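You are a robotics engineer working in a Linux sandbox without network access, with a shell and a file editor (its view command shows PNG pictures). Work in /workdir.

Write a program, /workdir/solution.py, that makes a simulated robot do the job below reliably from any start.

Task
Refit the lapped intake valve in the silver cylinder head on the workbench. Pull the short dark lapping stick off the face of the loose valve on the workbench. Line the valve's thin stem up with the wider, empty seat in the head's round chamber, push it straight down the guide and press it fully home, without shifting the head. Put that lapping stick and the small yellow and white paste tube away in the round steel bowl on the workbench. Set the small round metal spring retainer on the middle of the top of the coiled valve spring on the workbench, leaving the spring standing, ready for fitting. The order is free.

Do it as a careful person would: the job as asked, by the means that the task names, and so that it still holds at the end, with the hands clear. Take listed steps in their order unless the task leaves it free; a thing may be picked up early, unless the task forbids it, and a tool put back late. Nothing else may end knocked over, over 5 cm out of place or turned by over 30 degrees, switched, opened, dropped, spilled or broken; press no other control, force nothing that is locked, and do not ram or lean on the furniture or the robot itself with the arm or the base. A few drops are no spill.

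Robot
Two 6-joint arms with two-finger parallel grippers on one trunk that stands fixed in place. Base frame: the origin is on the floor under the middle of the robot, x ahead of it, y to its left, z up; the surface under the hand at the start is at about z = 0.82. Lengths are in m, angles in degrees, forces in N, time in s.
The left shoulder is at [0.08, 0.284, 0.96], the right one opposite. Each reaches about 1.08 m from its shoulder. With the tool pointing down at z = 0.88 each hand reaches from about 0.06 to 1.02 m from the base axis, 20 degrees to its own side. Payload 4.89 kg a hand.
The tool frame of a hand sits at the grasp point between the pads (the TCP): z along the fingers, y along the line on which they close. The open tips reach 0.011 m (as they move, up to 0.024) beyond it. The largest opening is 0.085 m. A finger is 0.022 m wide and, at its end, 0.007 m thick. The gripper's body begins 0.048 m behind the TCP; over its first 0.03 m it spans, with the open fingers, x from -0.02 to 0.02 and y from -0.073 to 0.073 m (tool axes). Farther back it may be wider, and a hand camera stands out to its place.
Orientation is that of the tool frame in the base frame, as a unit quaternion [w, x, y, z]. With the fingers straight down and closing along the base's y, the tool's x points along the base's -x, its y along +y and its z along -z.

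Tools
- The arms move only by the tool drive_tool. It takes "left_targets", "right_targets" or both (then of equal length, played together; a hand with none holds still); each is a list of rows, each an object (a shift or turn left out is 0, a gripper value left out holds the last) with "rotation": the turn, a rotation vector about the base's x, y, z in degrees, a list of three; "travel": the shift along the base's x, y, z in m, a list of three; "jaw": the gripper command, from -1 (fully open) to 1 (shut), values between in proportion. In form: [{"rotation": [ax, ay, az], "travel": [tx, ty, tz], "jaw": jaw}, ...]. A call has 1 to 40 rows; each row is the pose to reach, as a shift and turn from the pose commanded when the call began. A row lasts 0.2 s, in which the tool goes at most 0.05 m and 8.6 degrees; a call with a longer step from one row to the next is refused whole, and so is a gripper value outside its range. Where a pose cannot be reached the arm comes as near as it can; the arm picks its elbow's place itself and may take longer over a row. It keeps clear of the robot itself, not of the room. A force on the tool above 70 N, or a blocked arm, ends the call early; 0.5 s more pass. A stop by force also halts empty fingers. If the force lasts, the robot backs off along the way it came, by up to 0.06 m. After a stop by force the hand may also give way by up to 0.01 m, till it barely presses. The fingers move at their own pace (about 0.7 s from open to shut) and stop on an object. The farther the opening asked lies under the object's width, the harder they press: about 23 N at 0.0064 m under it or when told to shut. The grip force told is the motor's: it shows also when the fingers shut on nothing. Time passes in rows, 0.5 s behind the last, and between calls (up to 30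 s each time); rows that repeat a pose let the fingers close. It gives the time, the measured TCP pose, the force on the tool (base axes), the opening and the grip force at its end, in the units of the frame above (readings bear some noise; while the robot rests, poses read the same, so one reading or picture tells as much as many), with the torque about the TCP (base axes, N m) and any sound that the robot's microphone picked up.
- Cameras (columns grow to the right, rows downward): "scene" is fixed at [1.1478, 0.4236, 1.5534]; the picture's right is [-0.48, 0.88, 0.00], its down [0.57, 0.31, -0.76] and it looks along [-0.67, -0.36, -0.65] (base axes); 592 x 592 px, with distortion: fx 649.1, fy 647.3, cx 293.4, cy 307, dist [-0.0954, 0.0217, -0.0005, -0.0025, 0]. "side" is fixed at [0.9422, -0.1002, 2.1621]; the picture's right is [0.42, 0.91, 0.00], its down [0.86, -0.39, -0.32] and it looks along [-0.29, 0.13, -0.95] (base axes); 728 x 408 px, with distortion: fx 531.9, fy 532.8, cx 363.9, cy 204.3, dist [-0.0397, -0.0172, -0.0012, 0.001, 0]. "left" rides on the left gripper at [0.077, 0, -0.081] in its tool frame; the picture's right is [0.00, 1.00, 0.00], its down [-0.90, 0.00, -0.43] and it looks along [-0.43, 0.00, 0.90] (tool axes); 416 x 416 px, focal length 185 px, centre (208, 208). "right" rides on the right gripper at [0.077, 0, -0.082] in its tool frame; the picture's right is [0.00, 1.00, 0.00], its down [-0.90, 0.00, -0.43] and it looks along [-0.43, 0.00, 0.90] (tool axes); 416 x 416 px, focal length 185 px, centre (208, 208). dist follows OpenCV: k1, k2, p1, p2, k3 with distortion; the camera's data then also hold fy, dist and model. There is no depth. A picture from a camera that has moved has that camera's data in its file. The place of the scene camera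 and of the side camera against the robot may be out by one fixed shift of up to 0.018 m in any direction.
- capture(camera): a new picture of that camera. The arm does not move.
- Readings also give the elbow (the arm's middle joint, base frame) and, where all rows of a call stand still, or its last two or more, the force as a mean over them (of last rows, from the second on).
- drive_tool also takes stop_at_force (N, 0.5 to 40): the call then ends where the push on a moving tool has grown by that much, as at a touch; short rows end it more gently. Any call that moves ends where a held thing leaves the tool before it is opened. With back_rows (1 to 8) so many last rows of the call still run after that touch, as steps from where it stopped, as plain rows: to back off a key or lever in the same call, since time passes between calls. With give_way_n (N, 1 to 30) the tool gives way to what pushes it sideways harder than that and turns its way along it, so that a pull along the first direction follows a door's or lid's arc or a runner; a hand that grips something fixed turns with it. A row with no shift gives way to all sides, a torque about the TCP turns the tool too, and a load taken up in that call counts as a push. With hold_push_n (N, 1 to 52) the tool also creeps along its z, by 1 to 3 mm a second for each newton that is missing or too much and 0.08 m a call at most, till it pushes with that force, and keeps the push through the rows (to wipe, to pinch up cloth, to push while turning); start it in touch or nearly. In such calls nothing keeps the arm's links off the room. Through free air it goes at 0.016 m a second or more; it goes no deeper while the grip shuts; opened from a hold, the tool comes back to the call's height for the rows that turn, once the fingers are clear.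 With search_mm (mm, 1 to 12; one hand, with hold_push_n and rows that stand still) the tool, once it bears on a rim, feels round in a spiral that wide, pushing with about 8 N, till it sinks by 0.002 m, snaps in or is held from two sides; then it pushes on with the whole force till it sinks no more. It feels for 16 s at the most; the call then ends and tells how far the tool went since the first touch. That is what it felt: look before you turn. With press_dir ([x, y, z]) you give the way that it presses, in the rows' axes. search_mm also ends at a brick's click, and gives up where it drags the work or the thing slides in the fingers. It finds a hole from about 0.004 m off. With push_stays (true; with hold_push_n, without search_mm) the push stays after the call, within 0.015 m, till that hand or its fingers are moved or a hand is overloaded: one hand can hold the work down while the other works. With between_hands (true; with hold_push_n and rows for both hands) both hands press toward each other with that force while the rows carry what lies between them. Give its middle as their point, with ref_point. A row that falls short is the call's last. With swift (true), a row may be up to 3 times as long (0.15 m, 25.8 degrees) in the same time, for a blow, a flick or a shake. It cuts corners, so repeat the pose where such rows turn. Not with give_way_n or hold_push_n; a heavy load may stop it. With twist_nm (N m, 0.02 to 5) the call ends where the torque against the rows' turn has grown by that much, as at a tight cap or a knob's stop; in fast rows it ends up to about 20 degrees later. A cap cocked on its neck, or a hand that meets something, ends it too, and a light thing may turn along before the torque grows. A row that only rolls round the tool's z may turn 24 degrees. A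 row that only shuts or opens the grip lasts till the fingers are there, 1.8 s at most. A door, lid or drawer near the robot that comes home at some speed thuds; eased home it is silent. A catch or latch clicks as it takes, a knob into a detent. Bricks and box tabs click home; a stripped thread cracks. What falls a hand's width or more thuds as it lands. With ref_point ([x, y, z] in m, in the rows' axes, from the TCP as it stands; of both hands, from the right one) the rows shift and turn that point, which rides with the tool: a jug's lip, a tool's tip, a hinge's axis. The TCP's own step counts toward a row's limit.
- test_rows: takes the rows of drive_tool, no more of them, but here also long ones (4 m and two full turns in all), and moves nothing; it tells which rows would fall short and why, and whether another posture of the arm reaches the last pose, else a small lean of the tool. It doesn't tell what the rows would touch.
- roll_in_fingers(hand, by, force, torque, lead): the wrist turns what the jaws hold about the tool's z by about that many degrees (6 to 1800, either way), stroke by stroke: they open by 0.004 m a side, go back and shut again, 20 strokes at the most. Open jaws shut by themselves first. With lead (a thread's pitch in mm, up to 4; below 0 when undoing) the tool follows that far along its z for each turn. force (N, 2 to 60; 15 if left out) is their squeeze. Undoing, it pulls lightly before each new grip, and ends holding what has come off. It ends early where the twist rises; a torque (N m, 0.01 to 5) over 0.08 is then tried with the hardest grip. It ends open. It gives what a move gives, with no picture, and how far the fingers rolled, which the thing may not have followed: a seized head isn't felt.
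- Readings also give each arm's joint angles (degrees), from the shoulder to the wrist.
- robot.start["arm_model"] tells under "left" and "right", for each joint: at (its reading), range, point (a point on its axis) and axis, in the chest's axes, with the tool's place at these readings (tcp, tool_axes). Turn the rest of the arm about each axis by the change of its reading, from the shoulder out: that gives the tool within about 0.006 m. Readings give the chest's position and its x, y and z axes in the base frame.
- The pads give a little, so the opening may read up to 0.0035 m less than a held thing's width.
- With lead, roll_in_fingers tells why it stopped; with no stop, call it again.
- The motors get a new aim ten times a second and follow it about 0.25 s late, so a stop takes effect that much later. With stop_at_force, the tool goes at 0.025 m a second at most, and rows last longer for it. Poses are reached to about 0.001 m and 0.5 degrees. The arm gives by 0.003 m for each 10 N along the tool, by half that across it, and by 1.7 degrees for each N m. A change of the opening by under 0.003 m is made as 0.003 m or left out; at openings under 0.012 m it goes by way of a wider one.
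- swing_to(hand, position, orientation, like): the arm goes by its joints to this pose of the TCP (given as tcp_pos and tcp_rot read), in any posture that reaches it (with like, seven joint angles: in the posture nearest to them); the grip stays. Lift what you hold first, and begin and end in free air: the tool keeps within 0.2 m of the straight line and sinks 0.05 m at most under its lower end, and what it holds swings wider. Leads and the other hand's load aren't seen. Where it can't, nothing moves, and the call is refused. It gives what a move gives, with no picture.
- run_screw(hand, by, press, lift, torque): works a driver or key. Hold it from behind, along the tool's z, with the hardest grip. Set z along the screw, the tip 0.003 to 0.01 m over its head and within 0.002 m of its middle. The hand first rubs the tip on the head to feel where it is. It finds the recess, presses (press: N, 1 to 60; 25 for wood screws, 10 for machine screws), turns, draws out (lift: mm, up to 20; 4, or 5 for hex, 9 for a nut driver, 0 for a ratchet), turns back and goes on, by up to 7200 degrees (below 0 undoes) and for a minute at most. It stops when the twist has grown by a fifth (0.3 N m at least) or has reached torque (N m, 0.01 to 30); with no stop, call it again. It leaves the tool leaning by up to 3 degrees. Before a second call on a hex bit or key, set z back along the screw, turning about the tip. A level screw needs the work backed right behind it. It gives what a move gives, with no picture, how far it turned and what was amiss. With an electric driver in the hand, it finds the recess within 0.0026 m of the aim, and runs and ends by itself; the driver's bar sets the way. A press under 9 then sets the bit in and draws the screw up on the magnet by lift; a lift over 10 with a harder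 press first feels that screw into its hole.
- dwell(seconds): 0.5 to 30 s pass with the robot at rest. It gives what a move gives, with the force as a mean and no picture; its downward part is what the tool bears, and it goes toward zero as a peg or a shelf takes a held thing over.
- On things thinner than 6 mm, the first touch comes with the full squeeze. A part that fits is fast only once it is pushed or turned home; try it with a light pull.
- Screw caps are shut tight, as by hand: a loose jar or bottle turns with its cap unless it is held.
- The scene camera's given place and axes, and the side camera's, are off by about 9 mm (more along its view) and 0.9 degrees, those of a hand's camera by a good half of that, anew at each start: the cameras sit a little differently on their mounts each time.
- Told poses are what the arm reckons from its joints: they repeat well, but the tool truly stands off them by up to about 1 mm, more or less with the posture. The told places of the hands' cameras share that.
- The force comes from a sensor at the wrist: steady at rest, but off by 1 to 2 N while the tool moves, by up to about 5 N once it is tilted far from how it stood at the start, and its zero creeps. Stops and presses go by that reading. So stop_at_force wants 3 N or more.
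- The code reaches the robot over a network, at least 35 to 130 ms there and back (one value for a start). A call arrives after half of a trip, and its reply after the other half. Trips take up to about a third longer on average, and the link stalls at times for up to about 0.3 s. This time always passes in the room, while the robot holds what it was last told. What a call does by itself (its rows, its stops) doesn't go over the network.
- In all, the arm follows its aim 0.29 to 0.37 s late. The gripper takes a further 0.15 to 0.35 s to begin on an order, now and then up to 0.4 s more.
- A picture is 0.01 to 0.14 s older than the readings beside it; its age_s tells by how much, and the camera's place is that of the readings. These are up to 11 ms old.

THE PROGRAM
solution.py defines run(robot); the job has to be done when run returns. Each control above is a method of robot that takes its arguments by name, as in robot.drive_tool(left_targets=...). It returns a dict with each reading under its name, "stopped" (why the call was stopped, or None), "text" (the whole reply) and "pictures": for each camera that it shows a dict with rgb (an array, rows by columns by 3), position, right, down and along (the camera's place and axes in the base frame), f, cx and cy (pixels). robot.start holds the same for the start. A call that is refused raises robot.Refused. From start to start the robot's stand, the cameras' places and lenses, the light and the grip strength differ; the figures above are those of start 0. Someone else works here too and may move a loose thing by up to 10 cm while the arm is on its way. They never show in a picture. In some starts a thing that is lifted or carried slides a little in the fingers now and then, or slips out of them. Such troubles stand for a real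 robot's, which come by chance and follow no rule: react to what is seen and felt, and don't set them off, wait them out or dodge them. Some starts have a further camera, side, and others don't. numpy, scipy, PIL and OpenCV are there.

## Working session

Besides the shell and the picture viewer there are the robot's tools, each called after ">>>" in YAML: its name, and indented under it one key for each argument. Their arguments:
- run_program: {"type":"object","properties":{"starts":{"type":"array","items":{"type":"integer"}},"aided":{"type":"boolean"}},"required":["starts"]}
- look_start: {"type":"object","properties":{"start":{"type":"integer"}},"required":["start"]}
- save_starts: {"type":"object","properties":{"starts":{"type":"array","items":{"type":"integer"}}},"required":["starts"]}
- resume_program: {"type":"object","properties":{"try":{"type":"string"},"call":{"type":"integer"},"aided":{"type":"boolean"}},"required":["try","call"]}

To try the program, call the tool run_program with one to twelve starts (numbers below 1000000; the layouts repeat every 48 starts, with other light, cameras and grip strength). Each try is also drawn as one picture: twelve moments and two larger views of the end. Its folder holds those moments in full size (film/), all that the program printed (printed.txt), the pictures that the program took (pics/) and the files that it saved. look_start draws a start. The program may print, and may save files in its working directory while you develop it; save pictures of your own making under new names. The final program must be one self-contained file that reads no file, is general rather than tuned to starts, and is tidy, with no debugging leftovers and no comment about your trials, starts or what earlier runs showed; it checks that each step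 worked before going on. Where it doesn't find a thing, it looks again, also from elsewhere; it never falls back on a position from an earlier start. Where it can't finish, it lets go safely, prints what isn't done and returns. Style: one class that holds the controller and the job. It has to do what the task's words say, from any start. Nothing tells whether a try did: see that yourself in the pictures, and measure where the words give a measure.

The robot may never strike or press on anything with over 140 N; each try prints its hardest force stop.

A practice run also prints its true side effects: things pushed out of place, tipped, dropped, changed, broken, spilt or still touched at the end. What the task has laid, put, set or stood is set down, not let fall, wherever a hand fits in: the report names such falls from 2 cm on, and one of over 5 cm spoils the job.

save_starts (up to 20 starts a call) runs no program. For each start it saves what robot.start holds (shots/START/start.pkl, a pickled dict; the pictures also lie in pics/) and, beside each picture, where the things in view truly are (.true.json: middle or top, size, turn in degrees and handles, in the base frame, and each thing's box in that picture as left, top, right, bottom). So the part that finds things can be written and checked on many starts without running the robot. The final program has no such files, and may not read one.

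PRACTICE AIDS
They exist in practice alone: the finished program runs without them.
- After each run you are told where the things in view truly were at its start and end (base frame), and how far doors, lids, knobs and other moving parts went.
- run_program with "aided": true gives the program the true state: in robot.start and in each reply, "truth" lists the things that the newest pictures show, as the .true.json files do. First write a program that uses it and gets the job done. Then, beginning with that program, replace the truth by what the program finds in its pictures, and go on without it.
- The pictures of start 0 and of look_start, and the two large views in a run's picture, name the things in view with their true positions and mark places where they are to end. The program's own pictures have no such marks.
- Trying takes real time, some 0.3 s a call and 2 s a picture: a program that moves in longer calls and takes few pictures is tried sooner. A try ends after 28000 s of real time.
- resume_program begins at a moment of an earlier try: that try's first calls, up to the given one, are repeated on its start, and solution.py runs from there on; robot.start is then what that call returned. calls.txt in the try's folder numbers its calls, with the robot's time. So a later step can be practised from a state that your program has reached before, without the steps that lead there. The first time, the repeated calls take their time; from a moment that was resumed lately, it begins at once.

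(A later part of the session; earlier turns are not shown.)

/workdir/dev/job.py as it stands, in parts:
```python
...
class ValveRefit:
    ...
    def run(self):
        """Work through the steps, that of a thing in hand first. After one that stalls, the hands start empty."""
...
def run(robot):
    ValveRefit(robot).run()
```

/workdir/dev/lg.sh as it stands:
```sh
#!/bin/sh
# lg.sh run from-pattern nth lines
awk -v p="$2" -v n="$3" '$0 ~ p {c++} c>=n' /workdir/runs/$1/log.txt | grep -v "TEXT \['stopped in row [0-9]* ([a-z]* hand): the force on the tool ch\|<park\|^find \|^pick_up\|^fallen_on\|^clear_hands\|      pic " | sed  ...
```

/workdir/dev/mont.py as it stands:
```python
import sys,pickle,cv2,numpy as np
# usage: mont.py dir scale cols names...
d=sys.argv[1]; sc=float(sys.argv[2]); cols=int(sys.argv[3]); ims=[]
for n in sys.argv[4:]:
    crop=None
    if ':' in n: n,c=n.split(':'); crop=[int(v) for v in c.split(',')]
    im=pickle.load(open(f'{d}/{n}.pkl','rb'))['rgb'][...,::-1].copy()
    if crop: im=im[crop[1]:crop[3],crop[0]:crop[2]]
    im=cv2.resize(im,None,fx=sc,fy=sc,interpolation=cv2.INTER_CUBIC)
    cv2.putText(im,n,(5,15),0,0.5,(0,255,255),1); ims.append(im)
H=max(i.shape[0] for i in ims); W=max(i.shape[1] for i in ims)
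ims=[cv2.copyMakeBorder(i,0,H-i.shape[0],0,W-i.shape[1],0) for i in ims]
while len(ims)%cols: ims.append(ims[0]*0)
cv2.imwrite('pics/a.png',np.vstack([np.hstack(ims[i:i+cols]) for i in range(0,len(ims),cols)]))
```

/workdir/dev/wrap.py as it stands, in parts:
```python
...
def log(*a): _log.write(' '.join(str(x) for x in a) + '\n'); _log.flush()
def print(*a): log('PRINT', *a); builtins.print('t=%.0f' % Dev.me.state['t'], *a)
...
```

>>> run_program:
  starts: [8,9,17,19,26,42]
  aided: true

```text
start 8: the program ran to its end; ended at 448 s after 247 calls; force stops 0; side effects: none; picture: runs/023_start8/film.png
truly, at the start (base frame, m): intake valve middle [0.585, 0.05, 0.835], turned -136.0 degrees; intake valve guide top [0.624, -0.108, 0.834], turned 15.0 degrees; lapping stick middle [0.648, 0.026, 0.829], turned -136.0 degrees; steel wash bowl middle [0.83, 0.01, 0.85], turned -90.0 degrees; valve paste tube middle [0.529, -0.27, 0.829], turned 10.0 degrees; spring retainer middle [0.43, 0.19, 0.823], turned -90.0 degrees; valve spring middle [0.55, 0.23, 0.838], turned -90.0 degrees; exhaust valve middle [0.63, -0.133, 0.867], turned 15.0 degrees; cylinder head middle [0.615, -0.119, 0.865], turned 15.0 degrees; tube cap middle [0.499, -0.27, 0.83], turned 10.0 degrees; wire brush middle [0.658, -0.359, 0.828], turned -110.0 degrees; cotton rag middle [0.578, 0.426, 0.821], its own corners [[0.47, 0.532, 0.822], [0.471, 0.317, 0.822], [0.689, 0.318, 0.821], [0.685, 0.538, 0.822]], 98% lying open; steel valve tray middle [0.75, 0.21, 0.842], turned -84.0 degrees
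truly, at the end (base frame, m): intake valve middle [0.585, 0.05, 0.835], turned -136.0 degrees; lapping stick middle [0.648, 0.026, 0.829], turned -136.0 degrees; steel wash bowl middle [0.83, 0.01, 0.85], turned -90.0 degrees; valve paste tube middle [0.455, -0.27, 0.829], turned 7.0 degrees; spring retainer middle [0.43, 0.19, 0.823], turned -90.0 degrees; valve spring middle [0.55, 0.23, 0.838], turned -90.0 degrees; tube cap middle [0.426, -0.268, 0.83], turned 7.0 degrees; cylinder head middle [0.615, -0.119, 0.865], turned 15.0 degrees; exhaust valve middle [0.63, -0.133, 0.867], turned 15.0 degrees; wire brush middle [0.658, -0.359, 0.828], turned -110.0 degrees; cotton rag middle [0.578, 0.426, 0.821], its own corners [[0.47, 0.532, 0.822], [0.471, 0.317, 0.822], [0.689, 0.318, 0.821], [0.685, 0.538, 0.822]], 98% lying open; paint brush middle [0.55, -0.63, 0.827], turned -70.0 degrees
body:ok(w30 dz-2 tilt88) cap:ok(w14 dz-1 tilt88) body:ok(w30 dz-1 tilt88) cap:ok(w14 dz-2 tilt87) body:ok(w30 dz-1 tilt88) cap:ok(w14 dz-1 tilt88) body:ok(w30 dz-2 tilt88) cap:ok(w14 dz-2 tilt87) body:ok(w30 dz-2 tilt88) cap:ok(w14 dz-1 tilt88) body:ok(w30 dz-1 tilt88) cap:ok(w14 dz-1 tilt88)

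start 9: the program ran to its end; ended at 445 s after 240 calls; force stops 0; side effects: none; picture: runs/023_start9/film.png
truly, at the start (base frame, m): intake valve middle [0.585, 0.1, 0.835], turned -136.0 degrees; intake valve guide top [0.624, -0.058, 0.834], turned 15.0 degrees; lapping stick middle [0.648, 0.076, 0.829], turned -136.0 degrees; steel wash bowl middle [0.83, 0.06, 0.85], turned -90.0 degrees; valve paste tube middle [0.529, -0.22, 0.829], turned 10.0 degrees; spring retainer middle [0.43, 0.24, 0.823], turned -90.0 degrees; valve spring middle [0.55, 0.28, 0.838], turned -90.0 degrees; cotton rag middle [0.578, 0.476, 0.821], its own corners [[0.47, 0.583, 0.822], [0.471, 0.367, 0.822], [0.689, 0.368, 0.821], [0.685, 0.588, 0.822]], 98% lying open; steel valve tray middle [0.75, 0.26, 0.842], turned -84.0 degrees; exhaust valve middle [0.63, -0.083, 0.867], turned 15.0 degrees; cylinder head middle [0.615, -0.069, 0.865], turned 15.0 degrees; tube cap middle [0.499, -0.22, 0.83], turned 10.0 degrees; torch middle [0.88, 0.47, 0.842], turned -75.0 degrees
truly, at the end (base frame, m): intake valve middle [0.585, 0.1, 0.835], turned -136.0 degrees; intake valve guide top [0.624, -0.058, 0.834], turned 15.0 degrees; lapping stick middle [0.648, 0.076, 0.829], turned -136.0 degrees; steel wash bowl middle [0.83, 0.06, 0.85], turned -90.0 degrees; valve paste tube middle [0.389, -0.206, 0.823], turned -20.0 degrees; spring retainer middle [0.43, 0.24, 0.823], turned -90.0 degrees; valve spring middle [0.55, 0.28, 0.838], turned -90.0 degrees; tube cap middle [0.415, -0.216, 0.832], turned -20.0 degrees; cylinder head middle [0.615, -0.069, 0.865], turned 15.0 degrees; exhaust valve middle [0.63, -0.083, 0.867], turned 15.0 degrees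; wire brush middle [0.658, -0.309, 0.828], turned -110.0 degrees; cotton rag middle [0.578, 0.476, 0.821], its own corners [[0.47, 0.583, 0.822], [0.471, 0.367, 0.822], [0.689, 0.368, 0.821], [0.685, 0.588, 0.822]], 98% lying open; paint brush middle [0.55, -0.58, 0.827], turned -70.0 degrees
truly, parts that move: left workbench drawer slides from 0 (shut) to 320 (open) mm: 0 at the start, 0 to 0 on the way, 0 at the end
body:SLIP cap:SLIP body:ok(w30 dz-7 tilt73) cap:ok(w14 dz-7 tilt72) body:SLIP cap:ok(w14 dz-30 tilt41) body:SLIP cap:ok(w14 dz-7 tilt73) body:ok(w30 dz-7 tilt72) cap:ok(w14 dz-7 tilt72) body:SLIP cap:ok(w14 dz-7 tilt72)

start 17: the program ran to its end; ended at 428 s after 234 calls; force stops 0; side effects: none; picture: runs/023_start17/film.png
truly, at the start (base frame, m): intake valve middle [0.585, 0.05, 0.835], turned -136.0 degrees; intake valve guide top [0.624, -0.108, 0.834], turned 15.0 degrees; lapping stick middle [0.648, 0.026, 0.829], turned -136.0 degrees; steel wash bowl middle [0.83, 0.01, 0.85], turned -90.0 degrees; valve paste tube middle [0.529, -0.27, 0.829], turned 10.0 degrees; spring retainer middle [0.43, 0.19, 0.823], turned -90.0 degrees; valve spring middle [0.55, 0.23, 0.838], turned -90.0 degrees; exhaust valve middle [0.63, -0.133, 0.867], turned 15.0 degrees; cylinder head middle [0.615, -0.119, 0.865], turned 15.0 degrees; wire brush middle [0.658, -0.359, 0.828], turned -110.0 degrees; steel valve tray middle [0.75, 0.21, 0.842], turned -84.0 degrees; cotton rag middle [0.578, 0.426, 0.821], its own corners [[0.47, 0.532, 0.822], [0.471, 0.317, 0.822], [0.689, 0.318, 0.821], [0.685, 0.538, 0.822]], 98% lying open; tube cap middle [0.499, -0.27, 0.83], turned 10.0 degrees; oil can middle [0.87, -0.4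, 0.913], turned 70.0 degrees; torch middle [0.88, 0.42, 0.842], turned -75.0 degrees
truly, at the end (base frame, m): intake valve middle [0.585, 0.05, 0.835], turned -136.0 degrees; lapping stick middle [0.648, 0.026, 0.829], turned -136.0 degrees; steel wash bowl middle [0.83, 0.01, 0.85], turned -90.0 degrees; valve paste tube middle [0.42, -0.277, 0.829], turned -85.0 degrees; spring retainer middle [0.43, 0.19, 0.823], turned -90.0 degrees; valve spring middle [0.55, 0.23, 0.838], turned -90.0 degrees; tube cap middle [0.422, -0.247, 0.83], turned -69.0 degrees; cylinder head middle [0.615, -0.119, 0.865], turned 15.0 degrees; exhaust valve middle [0.63, -0.133, 0.867], turned 15.0 degrees; wire brush middle [0.658, -0.359, 0.828], turned -110.0 degrees; cotton rag middle [0.578, 0.426, 0.821], its own corners [[0.47, 0.532, 0.822], [0.471, 0.317, 0.822], [0.689, 0.318, 0.821], [0.685, 0.538, 0.822]], 98% lying open; paint brush middle [0.55, -0.63, 0.827], turned -70.0 degrees
cap:ok(w14 dz-2 tilt87) body:SLIP cap:ok(w14 dz-1 tilt87) body:ok(w30 dz-1 tilt88) cap:ok(w14 dz-1 tilt88) body:ok(w30 dz-1 tilt88) cap:ok(w14 dz-1 tilt87) body:ok(w30 dz-1 tilt87) cap:ok(w14 dz-1 tilt87) body:SLIP cap:SLIP body:ok(w30 dz-1 tilt88)

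start 19: the program ran to its end; ended at 426 s after 243 calls; force stops 0; side effects: none; picture: runs/023_start19/film.png
truly, at the start (base frame, m): intake valve middle [0.585, 0.0, 0.835], turned -136.0 degrees; intake valve guide top [0.624, -0.158, 0.834], turned 15.0 degrees; lapping stick middle [0.648, -0.024, 0.829], turned -136.0 degrees; steel wash bowl middle [0.83, -0.04, 0.85], turned -90.0 degrees; valve paste tube middle [0.529, -0.32, 0.829], turned 10.0 degrees; spring retainer middle [0.43, 0.14, 0.823], turned -90.0 degrees; valve spring middle [0.55, 0.18, 0.838], turned -90.0 degrees; exhaust valve middle [0.63, -0.183, 0.867], turned 15.0 degrees; cylinder head middle [0.615, -0.169, 0.865], turned 15.0 degrees; cotton rag middle [0.578, 0.376, 0.821], its own corners [[0.47, 0.482, 0.822], [0.471, 0.267, 0.822], [0.689, 0.268, 0.821], [0.685, 0.488, 0.822]], 98% lying open; tube cap middle [0.499, -0.32, 0.83], turned 10.0 degrees; wire brush middle [0.658, -0.409, 0.828], turned -110.0 degrees; steel valve tray middle [0.75, 0.16, 0.842], turned -84.0 degrees; oil can middle [0.87, -0.45, 0.913], turned 70.0 degrees
truly, at the end (base frame, m): intake valve middle [0.585, 0.0, 0.835], turned -136.0 degrees; intake valve guide top [0.624, -0.158, 0.834], turned 15.0 degrees; lapping stick middle [0.648, -0.024, 0.829], turned -136.0 degrees; steel wash bowl middle [0.83, -0.04, 0.85], turned -90.0 degrees; valve paste tube middle [0.448, -0.338, 0.829], turned -25.0 degrees; spring retainer middle [0.43, 0.14, 0.823], turned -90.0 degrees; valve spring middle [0.55, 0.18, 0.838], turned -90.0 degrees; tube cap middle [0.424, -0.321, 0.83], turned -25.0 degrees; cylinder head middle [0.615, -0.169, 0.865], turned 15.0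 degrees; exhaust valve middle [0.63, -0.183, 0.867], turned 15.0 degrees; wire brush middle [0.658, -0.409, 0.828], turned -110.0 degrees; right workbench drawer middle [0.396, -0.518, 0.67], slid to 0.0 (shut 0.0, open 0.32); paint brush middle [0.55, -0.68, 0.827], turned -70.0 degrees; cotton rag middle [0.578, 0.376, 0.821], its own corners [[0.47, 0.482, 0.822], [0.471, 0.267, 0.822], [0.689, 0.268, 0.821], [0.685, 0.488, 0.822]], 98% lying open; left workbench drawer middle [0.397, 0.067, 0.67], slid to 0.0 (shut 0.0, open 0.32)
truly, parts that move: left workbench drawer slides from 0 (shut) to 320 (open) mm: 0 at the start, 0 to 0 on the way, 0 at the end; right workbench drawer slides from 0 (shut) to 320 (open) mm: 0 at the start, 0 to 0 on the way, 0 at the end
body:ok(w30 dz-2 tilt88) cap:ok(w14 dz-2 tilt87) body:SLIP cap:ok(w14 dz-2 tilt87) body:ok(w30 dz-0 tilt87) cap:ok(w14 dz-1 tilt87) body:ok(w30 dz-1 tilt88) cap:SLIP body:ok(w30 dz-1 tilt88) cap:ok(w14 dz-1 tilt88) body:ok(w30 dz-1 tilt88) cap:ok(w14 dz-1 tilt88)

start 26: the program ran to its end; ended at 412 s after 236 calls; force stops 0; side effects: none; picture: runs/023_start26/film.png
truly, at the start (base frame, m): intake valve middle [0.585, 0.05, 0.835], turned -136.0 degrees; intake valve guide top [0.624, -0.108, 0.834], turned 15.0 degrees; lapping stick middle [0.648, 0.026, 0.829], turned -136.0 degrees; steel wash bowl middle [0.83, 0.01, 0.85], turned -90.0 degrees; valve paste tube middle [0.529, -0.27, 0.829], turned 10.0 degrees; spring retainer middle [0.43, 0.19, 0.823], turned -90.0 degrees; valve spring middle [0.55, 0.23, 0.838], turned -90.0 degrees; exhaust valve middle [0.63, -0.133, 0.867], turned 15.0 degrees; cylinder head middle [0.615, -0.119, 0.865], turned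 15.0 degrees; tube cap middle [0.499, -0.27, 0.83], turned 10.0 degrees; cotton rag middle [0.578, 0.426, 0.821], its own corners [[0.47, 0.532, 0.822], [0.471, 0.317, 0.822], [0.689, 0.318, 0.821], [0.685, 0.538, 0.822]], 98% lying open; wire brush middle [0.658, -0.359, 0.828], turned -110.0 degrees; steel valve tray middle [0.75, 0.21, 0.842], turned -84.0 degrees
truly, at the end (base frame, m): intake valve middle [0.585, 0.05, 0.835], turned -136.0 degrees; intake valve guide top [0.624, -0.108, 0.834], turned 15.0 degrees; lapping stick middle [0.648, 0.026, 0.829], turned -136.0 degrees; steel wash bowl middle [0.83, 0.01, 0.85], turned -90.0 degrees; valve paste tube middle [0.426, -0.267, 0.829], turned 2.0 degrees; spring retainer middle [0.43, 0.19, 0.823], turned -90.0 degrees; valve spring middle [0.55, 0.23, 0.838], turned -90.0 degrees; bottle cap middle [0.35, -0.75, 1.019], turned -90.0 degrees; labelled petrol bottle middle [0.35, -0.75, 0.921], turned -90.0 degrees; cotton rag middle [0.578, 0.426, 0.821], its own corners [[0.47, 0.532, 0.822], [0.471, 0.317, 0.822], [0.689, 0.318, 0.821], [0.685, 0.538, 0.822]], 98% lying open; paint brush middle [0.55, -0.63, 0.827], turned -70.0 degrees; tube cap middle [0.396, -0.263, 0.83], turned 2.0 degrees; wire brush middle [0.658, -0.359, 0.828], turned -110.0 degrees
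body:ok(w30 dz-1 tilt88) cap:ok(w14 dz-2 tilt87) body:SLIP cap:ok(w14 dz-1 tilt87) body:ok(w30 dz-1 tilt88) cap:ok(w14 dz-1 tilt88) body:ok(w30 dz-1 tilt88) cap:ok(w14 dz-1 tilt87) body:SLIP cap:ok(w14 dz-1 tilt88) body:ok(w30 dz-1 tilt88) cap:SLIP

start 42: the program ran to its end; ended at 421 s after 232 calls; force stops 0; side effects: none; picture: runs/023_start42/film.png
truly, at the start (base frame, m): intake valve middle [0.585, 0.05, 0.835], turned -136.0 degrees; intake valve guide top [0.624, -0.108, 0.834], turned 15.0 degrees; lapping stick middle [0.648, 0.026, 0.829], turned -136.0 degrees; steel wash bowl middle [0.83, 0.01, 0.85], turned -90.0 degrees; valve paste tube middle [0.529, -0.27, 0.829], turned 10.0 degrees; spring retainer middle [0.43, 0.19, 0.823], turned -90.0 degrees; valve spring middle [0.55, 0.23, 0.838], turned -90.0 degrees; exhaust valve middle [0.63, -0.133, 0.867], turned 15.0 degrees; cylinder head middle [0.615, -0.119, 0.865], turned 15.0 degrees; tube cap middle [0.499, -0.27, 0.83], turned 10.0 degrees; cotton rag middle [0.578, 0.426, 0.821], its own corners [[0.47, 0.533, 0.822], [0.471, 0.317, 0.822], [0.689, 0.318, 0.821], [0.685, 0.538, 0.822]], 98% lying open; steel valve tray middle [0.75, 0.21, 0.842], turned -84.0 degrees; wire brush middle [0.658, -0.359, 0.828], turned -110.0 degrees
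truly, at the end (base frame, m): intake valve middle [0.585, 0.05, 0.835], turned -136.0 degrees; lapping stick middle [0.648, 0.026, 0.829], turned -136.0 degrees; steel wash bowl middle [0.83, 0.01, 0.85], turned -90.0 degrees; valve paste tube middle [0.418, -0.264, 0.823], turned -71.0 degrees; spring retainer middle [0.43, 0.19, 0.823], turned -90.0 degrees; valve spring middle [0.55, 0.23, 0.838], turned -90.0 degrees; tube cap middle [0.427, -0.291, 0.832], turned -71.0 degrees; cylinder head middle [0.615, -0.119, 0.865], turned 15.0 degrees; exhaust valve middle [0.63, -0.133, 0.867], turned 15.0 degrees; wire brush middle [0.658, -0.359, 0.828], turned -110.0 degrees; cotton rag middle [0.578, 0.426, 0.821], its own corners [[0.47, 0.533, 0.822], [0.471, 0.317, 0.822], [0.689, 0.318, 0.821], [0.685, 0.538, 0.822]], 98% lying open; paint brush middle [0.55, -0.63, 0.827], turned -70.0 degrees
truly, parts that move: right workbench drawer slides from 0 (shut) to 320 (open) mm: 0 at the start, 0 to 0 on the way, 0 at the end; left workbench drawer slides from 0 (shut) to 320 (open) mm: 0 at the start, 0 to 0 on the way, 0 at the end
cap:ok(w14 dz-1 tilt87) body:ok(w30 dz-1 tilt88) cap:SLIP body:SLIP cap:ok(w14 dz-2 tilt88) body:ok(w30 dz-1 tilt89) cap:ok(w14 dz-1 tilt87) body:SLIP cap:SLIP body:ok(w30 dz-7 tilt73) cap:ok(w14 dz-7 tilt72) body:ok(w30 dz-7 tilt73)
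```

```bash
cd /workdir; dev/lg.sh 021_start26 "injected drop" 1 60 | grep -v "look_down\|put_away\|-> False"; echo; dev/lg.sh 021_start22 "injected drop" 1 75 | grep -v "look_down\|put_away\|-> False"
```

```text
PRINT Trouble: injected drop of the tube.
 #115 t=256 R [ 694.5 -255.7 959.8] yaw 1 lean 0 F [0.3, -1.3, -0.3] w 50.8 back_off<attempt
 MOVED valve paste tube [0.53, -0.269, 0.829] -> [0.745, -0.244, 0.829] -34.0 87
 MOVED wire brush [0.658, -0.359, 0.828] -> [0.656, -0.359, 0.828] -110.0 0
 spot tube 28 0.89 [ 744.1 -244.5 830. ] yaw 133 | 0.38 [ 686.5 -322.4 830. ] yaw 78
 spot tube 29 0.95 [ 745.3 -244.1 830. ] yaw 135 | 0.37 [ 690.9 -309.5 830. ] yaw -119
 found tube [ 745.3 -244.1 830. ] yaw 135
take right tube
 #126 t=278 R [ 741.6 -239.8 886.2] yaw -44 lean 0 F [0.6, -0.7, 0.5] w 50.8 travel<take
 fit <genexpr> 0.62 d [0.8 0.3 0. ] rot [ 0. 0. -0.2]
 fit <genexpr> 0.27 d [1.8 2.7 0. ] rot [ 0. 0. -0.1]
 #129 t=282 R [ 741.5 -239.4 851.2] yaw -45 lean 0 F [0.4, -1.0, 1.4] w 50.8 TOUCH take<g
 #130 t=283 R [ 741.3 -239.5 852.4] yaw -45 lean 0 F [-0.2, -1.2, 0.5] w 50.8 back_off<take
 #131 jaws right 0.0 -> 18.9 F [-0.2, -1.3, 6.8]
 TEXT ['stopped in row 3 (right hand): the held thing left the tool; the commanded pose is now the measured one']
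PRINT Trouble: the tube slipped out of the right hand.
 #133 t=288 R [ 740.8 -239.6 928.5] yaw -45 lean 0 F [0.0, -1.1, 0.3] w 0.0 back_off<attempt
 MOVED valve paste tube [0.745, -0.244, 0.829] -> [0.741, -0.247, 0.829] -34.0 87
 spot tube 31 0.95 [ 740.8 -247.4 830. ] yaw 136 | 0.37 [ 742.8 -265.9 830. ] yaw -124
 found tube [ 740.8 -247.4 830. ] yaw 136
take right tube
 #141 t=308 R [ 735.8 -242.8 886.2] yaw -44 lean 0 F [0.9, -1.2, 1.0] w 52.8 travel<take
 fit <genexpr> 0.62 d [1.1 0.1 0. ] rot [ 0. 0. -0.3]
 fit <genexpr> 0.25 d [2. 2.5 0. ] rot [ 0. 0. -0.2]
 #144 t=312 R [ 736.7 -242.9 851.2] yaw -44 lean 0 F [0.9, -0.9, 2.1] w 52.8 TOUCH take<g
 #145 t=313 R [ 735.8 -243.7 852.1] yaw -44 lean 0 F [0.5, -1.2, 0.5] w 52.8 back_off<take
 #146 jaws right 0.0 -> 18.5 F [-0.9, -1.7, 8.3]
 TEXT ['stopped in row 3 (right hand): the held thing left the tool; the commanded pose is now the measured one']
PRINT Trouble: the tube slipped out of the right hand.
 #148 t=317 R [ 736.3 -243.8 924.3] yaw -44 lean 0 F [0.6, -1.5, 0.0] w 0.0 back_off<attempt
 MOVED valve paste tube [0.741, -0.247, 0.829] -> [0.736, -0.254, 0.829] -51.0 87
 MOVED wire brush [0.656, -0.359, 0.828] -> [0.663, -0.354, 0.828] -108.0 0
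 spot tube 33 0.95 [ 735.7 -254.1 830. ] yaw 119 | 0.34 [ 699.4 -290.4 830. ] yaw -114
 found tube [ 735.7 -254.1 830. ] yaw 119
take right tube
 #156 t=338 R [ 732.7 -248.2 886. ] yaw -61 lean 0 F [0.0, -1.4, 0.3] w 52.2 travel<take
 fit <genexpr> 0.67 d [4.3 0.3 0. ] rot [ 0. 0. -0.3]
 fit <genexpr> 0.24 d [1.7 2.4 0. ] rot [ 0. 0. -0.6]
 #159 t=342 R [ 732.9 -249. 851.6] yaw -61 lean 0 F [0.8, -1.1, 2.0] w 52.2 TOUCH take<g
 #160 t=343 R [ 732.8 -249. 852.6] yaw -61 lean 0 F [0.9, -1.6, 0.4] w 52.2 back_off<take
 TEXT ['stopped in row 1 (right hand): the held thing left the tool; the commanded pose is now the measured one']
 #161 jaws right 0.0 -> 0.0 F [0.6, -1.5, 1.4]
 #162 jaws right 52.2 -> 52.5 F [0.5, -1.2, 0.3]
PRINT Trouble: the right hand missed the tube.
 #163 t=348 R [ 734.2 -248.4 900. ] yaw -61 lean 1 F [0.2, -1.0, 0.2] w 52.5 back_off<attempt

PRINT Trouble: injected drop of the tube.
 #110 t=256 R [ 680.8 -301.9 960.4] yaw 7 lean 0 F [-1.0, 0.2, -0.4] w 50.7 back_off<attempt
 MOVED valve paste tube [0.529, -0.32, 0.829] -> [0.674, -0.268, 0.832] 82.0 97
 spot tube 27 0.48 [ 674.5 -271.7 830. ] yaw 153 | 0.42 [ 684.9 -289.9 830. ] yaw -103
 spot tube 28 0.58 [ 674.8 -270.7 830. ] yaw 155 | 0.43 [ 706.9 -327.4 830. ] yaw 84
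 fit <genexpr> 0.77 d [-0.1 -1.5 5.8] rot [30.2 5.1 1.2]
 fit <genexpr> 0.42 d [ 0.5 -3.2 -12. ] rot [-21.1 15. 0.2]
 found tube [ 674.8 -270.7 832.9] yaw 155
fetch_out right tube
 #120 t=278 R [ 709.9 -287. 883.6] yaw -25 lean 15 F [-1.3, -0.1, 0.0] w 50.7 travel<fetch_out
 #121 t=281 R [ 703.8 -283.4 854.2] yaw -25 lean 15 F [-1.6, -0.4, 0.8] w 50.7 TOUCH fetch_out<g
 #122 t=283 R [ 710.1 -288.1 883.9] yaw -25 lean 15 F [-1.4, -0.3, -0.4] w 50.7 fetch_out<g
PRINT Trouble: the right hand cannot get at the tube.
 #123 t=284 R [ 719.5 -292.3 923.2] yaw -25 lean 15 F [-1.6, -0.5, -0.5] w 50.7 back_off<attempt
 spot tube 29 0.58 [ 674.8 -270.8 830. ] yaw 155 | 0.41 [ 707.1 -327.3 830. ] yaw 82
 fit <genexpr> 0.76 d [-0.2 -1.5 5.6] rot [30.6 4.9 1.4]
 fit <genexpr> 0.41 d [ 0.4 -3.4 -11.6] rot [-20.1 12. -0.2]
 found tube [ 674.8 -270.8 832.8] yaw 155
fetch_out right tube
 #130 t=304 R [ 691.4 -294.6 885.3] yaw -115 lean 15 F [-0.5, 0.1, 0.0] w 0.0 travel<fetch_out
 #131 t=308 R [ 695.2 -287.2 857.1] yaw -115 lean 15 F [-0.6, 0.2, 1.1] w 0.0 TOUCH fetch_out<g
 #132 t=308 R [ 695.1 -287.3 857. ] yaw -115 lean 15 F [-1.5, 0.3, 4.4] w 0.0 rise<fetch_out
 #133 t=312 R [ 669.9 -341.2 856.9] yaw -115 lean 15 F [0.5, 2.2, 4.4] w 0.0 fetch_out<g
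 #134 t=314 R [ 664.6 -350.9 894.3] yaw -115 lean 15 F [-0.3, 0.1, -0.2] w 0.0 back_off<fetch_out
 MOVED valve paste tube [0.674, -0.268, 0.832] -> [0.677, -0.263, 0.829] -1.0 87
 MOVED wire brush [0.658, -0.409, 0.828] -> [0.632, -0.463, 0.828] -113.0 0
 spot tube 30 0.82 [ 678. -264.3 830. ] yaw 166 | 0.40 [ 681.5 -384.7 830. ] yaw 82
 spot tube 31 0.90 [ 678.6 -262.9 830. ] yaw 169 | 0.40 [ 673.3 -201.3 830. ] yaw 26
 found tube [ 678.6 -262.9 830. ] yaw 169
fetch_out right tube
 #142 t=331 R [ 701.5 -281.7 886.6] yaw -101 lean 15 F [-0.3, -0.1, -0.4] w 0.0 travel<fetch_out
 #143 t=334 R [ 702. -272. 849.8] yaw -102 lean 15 F [-0.7, -0.1, 0.6] w 0.0 TOUCH fetch_out<g
 #144 t=335 R [ 702. -272.1 849.7] yaw -102 lean 15 F [-0.7, 0.2, 2.2] w 0.0 rise<fetch_out
 #145 t=339 R [ 747.5 -311.5 848.6] yaw -102 lean 15 F [-0.9, 0.1, -0.5] w 0.0 fetch_out<g
 #146 t=340 R [ 744.9 -321.8 887. ] yaw -102 lean 15 F [-0.9, -0.1, -0.4] w 0.0 back_off<fetch_out
 spot tube 32 0.67 [ 679.3 -263.7 830. ] yaw 167 | 0.36 [ 697.8 -265.8 830. ] yaw -11
 spot tube 33 0.91 [ 678.4 -262.8 830. ] yaw 169 | 0.40 [ 673. -202.1 830. ] yaw 27
 found tube [ 678.4 -262.8 830. ] yaw 169
fetch_out right tube
 #153 t=353 R [ 741.4 -275. 887.2] yaw -11 lean 45 F [-2.7, -1.1, 0.0] w 51.2 travel<fetch_out
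 #154 t=354 R [ 741.4 -274.9 872.4] yaw -12 lean 45 F [-2.4, -1.0, -0.6] w 51.2 travel<fetch_out
 #155 t=358 R [ 714.7 -270.1 844.7] yaw -11 lean 45 F [-2.3, -1.2, -0.4] w 51.2 fetch_out<g
 #156 t=359 R [ 714.7 -270.1 844.8] yaw -11 lean 45 F [-2.2, -1.0, -0.3] w 51.2 back_off<fetch_out
 #157 jaws right 0.0 -> 0.0 F [-2.5, -1.1, 0.8]
 #158 jaws right 51.2 -> 51.5 F [-2.2, -1.1, -0.4]
 #159 t=365 R [ 741.1 -274.3 872.8] yaw -11 lean 45 F [-3.0, -0.9, -0.9] w 51.5 fetch_out<g
PRINT Trouble: the right hand missed the tube.
PRINT Trouble: a place is out of the right hand's reach.
 MOVED valve paste tube [0.677, -0.263, 0.829] -> [0.671, -0.27, 0.829] 10.0 87
 spot tube 34 0.92 [ 672.5 -269.8 830. ] yaw -180 | 0.39 [ 685.8 -199.3 830. ] yaw -175
 found tube [ 672.5 -269.8 830. ] yaw -180
fetch_out right tube
 #166 t=387 R [ 669.2 -294.8 889.4] yaw -90 lean 30 F [-0.8, -0.4, -0.5] w 77.5 travel<fetch_out
 #167 t=388 R [ 669.2 -294.4 876.8] yaw -90 lean 30 F [-0.4, -0.3, -0.4] w 77.5 travel<fetch_out
 #168 t=392 R [ 669.1 -274.2 841.8] yaw -90 lean 30 F [-0.8, -0.5, -0.4] w 77.5 fetch_out<g
```

```bash
cd /workdir; cat > dev/t44.py <<'E'
import glob,re
for f in sorted(glob.glob('runs/023*/log.txt')):
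    L=open(f).read().split('\n'); run=f.split('/')[1]
    for i,l in enumerate(L):
        m=re.search(r'jaws right 0.0 -> ([\d.]+)',l)
        if m: w=float(m.group(1))
        if 'slipped' in l:
            nxt=[x for x in L[i:i+6] if ' R [' in x][:1]; mv=[x for x in L[i:i+40] if 'MOVED valve paste' in x][:1]
            print(run[4:],w, re.findall(r'row \d+',L[i-1]), re.sub(r'\s+',' ',nxt[0]).split(' lean')[0] if nxt else '', re.sub(r'\s+',' ',mv[0]).split('->')[1] if mv else '')
E
python3 dev/t44.py | sort -k2 -n; python3 dev/mont.py runs/021_start22 1 2 028 031; cp pics/a.png pics/b.png;  python3 dev/mont.py runs/021_start26 1 1 029; python3 -c "
import cv2,numpy as np
cv2.imwrite('/workdir/pics/a.png',np.hstack([cv2.imread('/workdir/pics/b.png'),cv2.imread('/workdir/pics/a.png')])[:300])"
```

```text
start9 13.9 ['row 1']  #66 t=114 R [436.6 50.4 958.6] yaw -59  [0.44, 0.092, 0.823] -99.0 72
start19 14.0 ['row 5']  #171 t=297 R [ 395.9 -297.6 958.7] yaw -40  [0.417, -0.316, 0.829] -24.0 87
start42 14.0 ['row 5']  #78 t=137 R [ 389.1 -267.3 944.5] yaw -0  [0.464, -0.232, 0.829] -24.0 87
start42 14.0 ['row 6']  #175 t=306 R [ 432.4 -215. 958.3] yaw -25  [0.402, -0.26, 0.823] -71.0 72
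start26 14.3 ['row 5']  #235 t=409 R [ 389.9 -263. 947.4] yaw -8 
start17 14.4 ['row 5']  #216 t=390 R [ 490.6 -273.5 947.7] yaw -96  [0.42, -0.274, 0.902] -107.0 88
start17 30.0 ['row 5']  #202 t=368 R [ 435.6 -292.6 959.4] yaw -56  [0.487, -0.31, 0.829] -85.0 87
start19 30.0 ['row 15']  #84 t=146 R [ 399.4 -107.7 959.4] yaw -1  [0.446, -0.076, 0.829] -30.0 87
start9 30.0 ['row 5']  #147 t=264 R [ 423. -186.8 958.6] yaw 84  [0.425, -0.16, 0.823] -89.0 72
start42 30.2 ['row 15']  #91 t=162 R [ 420.1 -267.4 959.6] yaw 1  [0.464, -0.232, 0.829] -24.0 87
start42 30.2 ['row 5']  #160 t=282 R [ 443.8 -285.2 958.5] yaw -35  [0.481, -0.31, 0.829] -15.0 87
start17 30.4 ['row 15']  #61 t=109 R [399.7 -58. 959.1] yaw -1  [0.461, -0.049, 0.829] -47.0 87
start26 30.4 ['row 12']  #79 t=141 R [ 413.1 -109.4 958.8] yaw -1  [0.477, -0.135, 0.829] 2.0 87
start26 30.4 ['row 7']  #185 t=326 R [ 428. -178.6 959. ] yaw -8  [0.442, -0.21, 0.829] 2.0 87
start9 30.5 ['row 15']  #217 t=400 R [ 419.7 -217.6 958.4] yaw 90  [0.467, -0.182, 0.823] -21.0 72
start9 30.5 ['row 17']  #48 t=86 R [400.2 -7.1 958.7] yaw 0  [0.458, 0.023, 0.829] -49.0 87
start9 30.7 ['row 5']  #117 t=210 R [ 424.7 -186.7 959. ] yaw 81  [0.423, -0.153, 0.823] -97.0 72
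```

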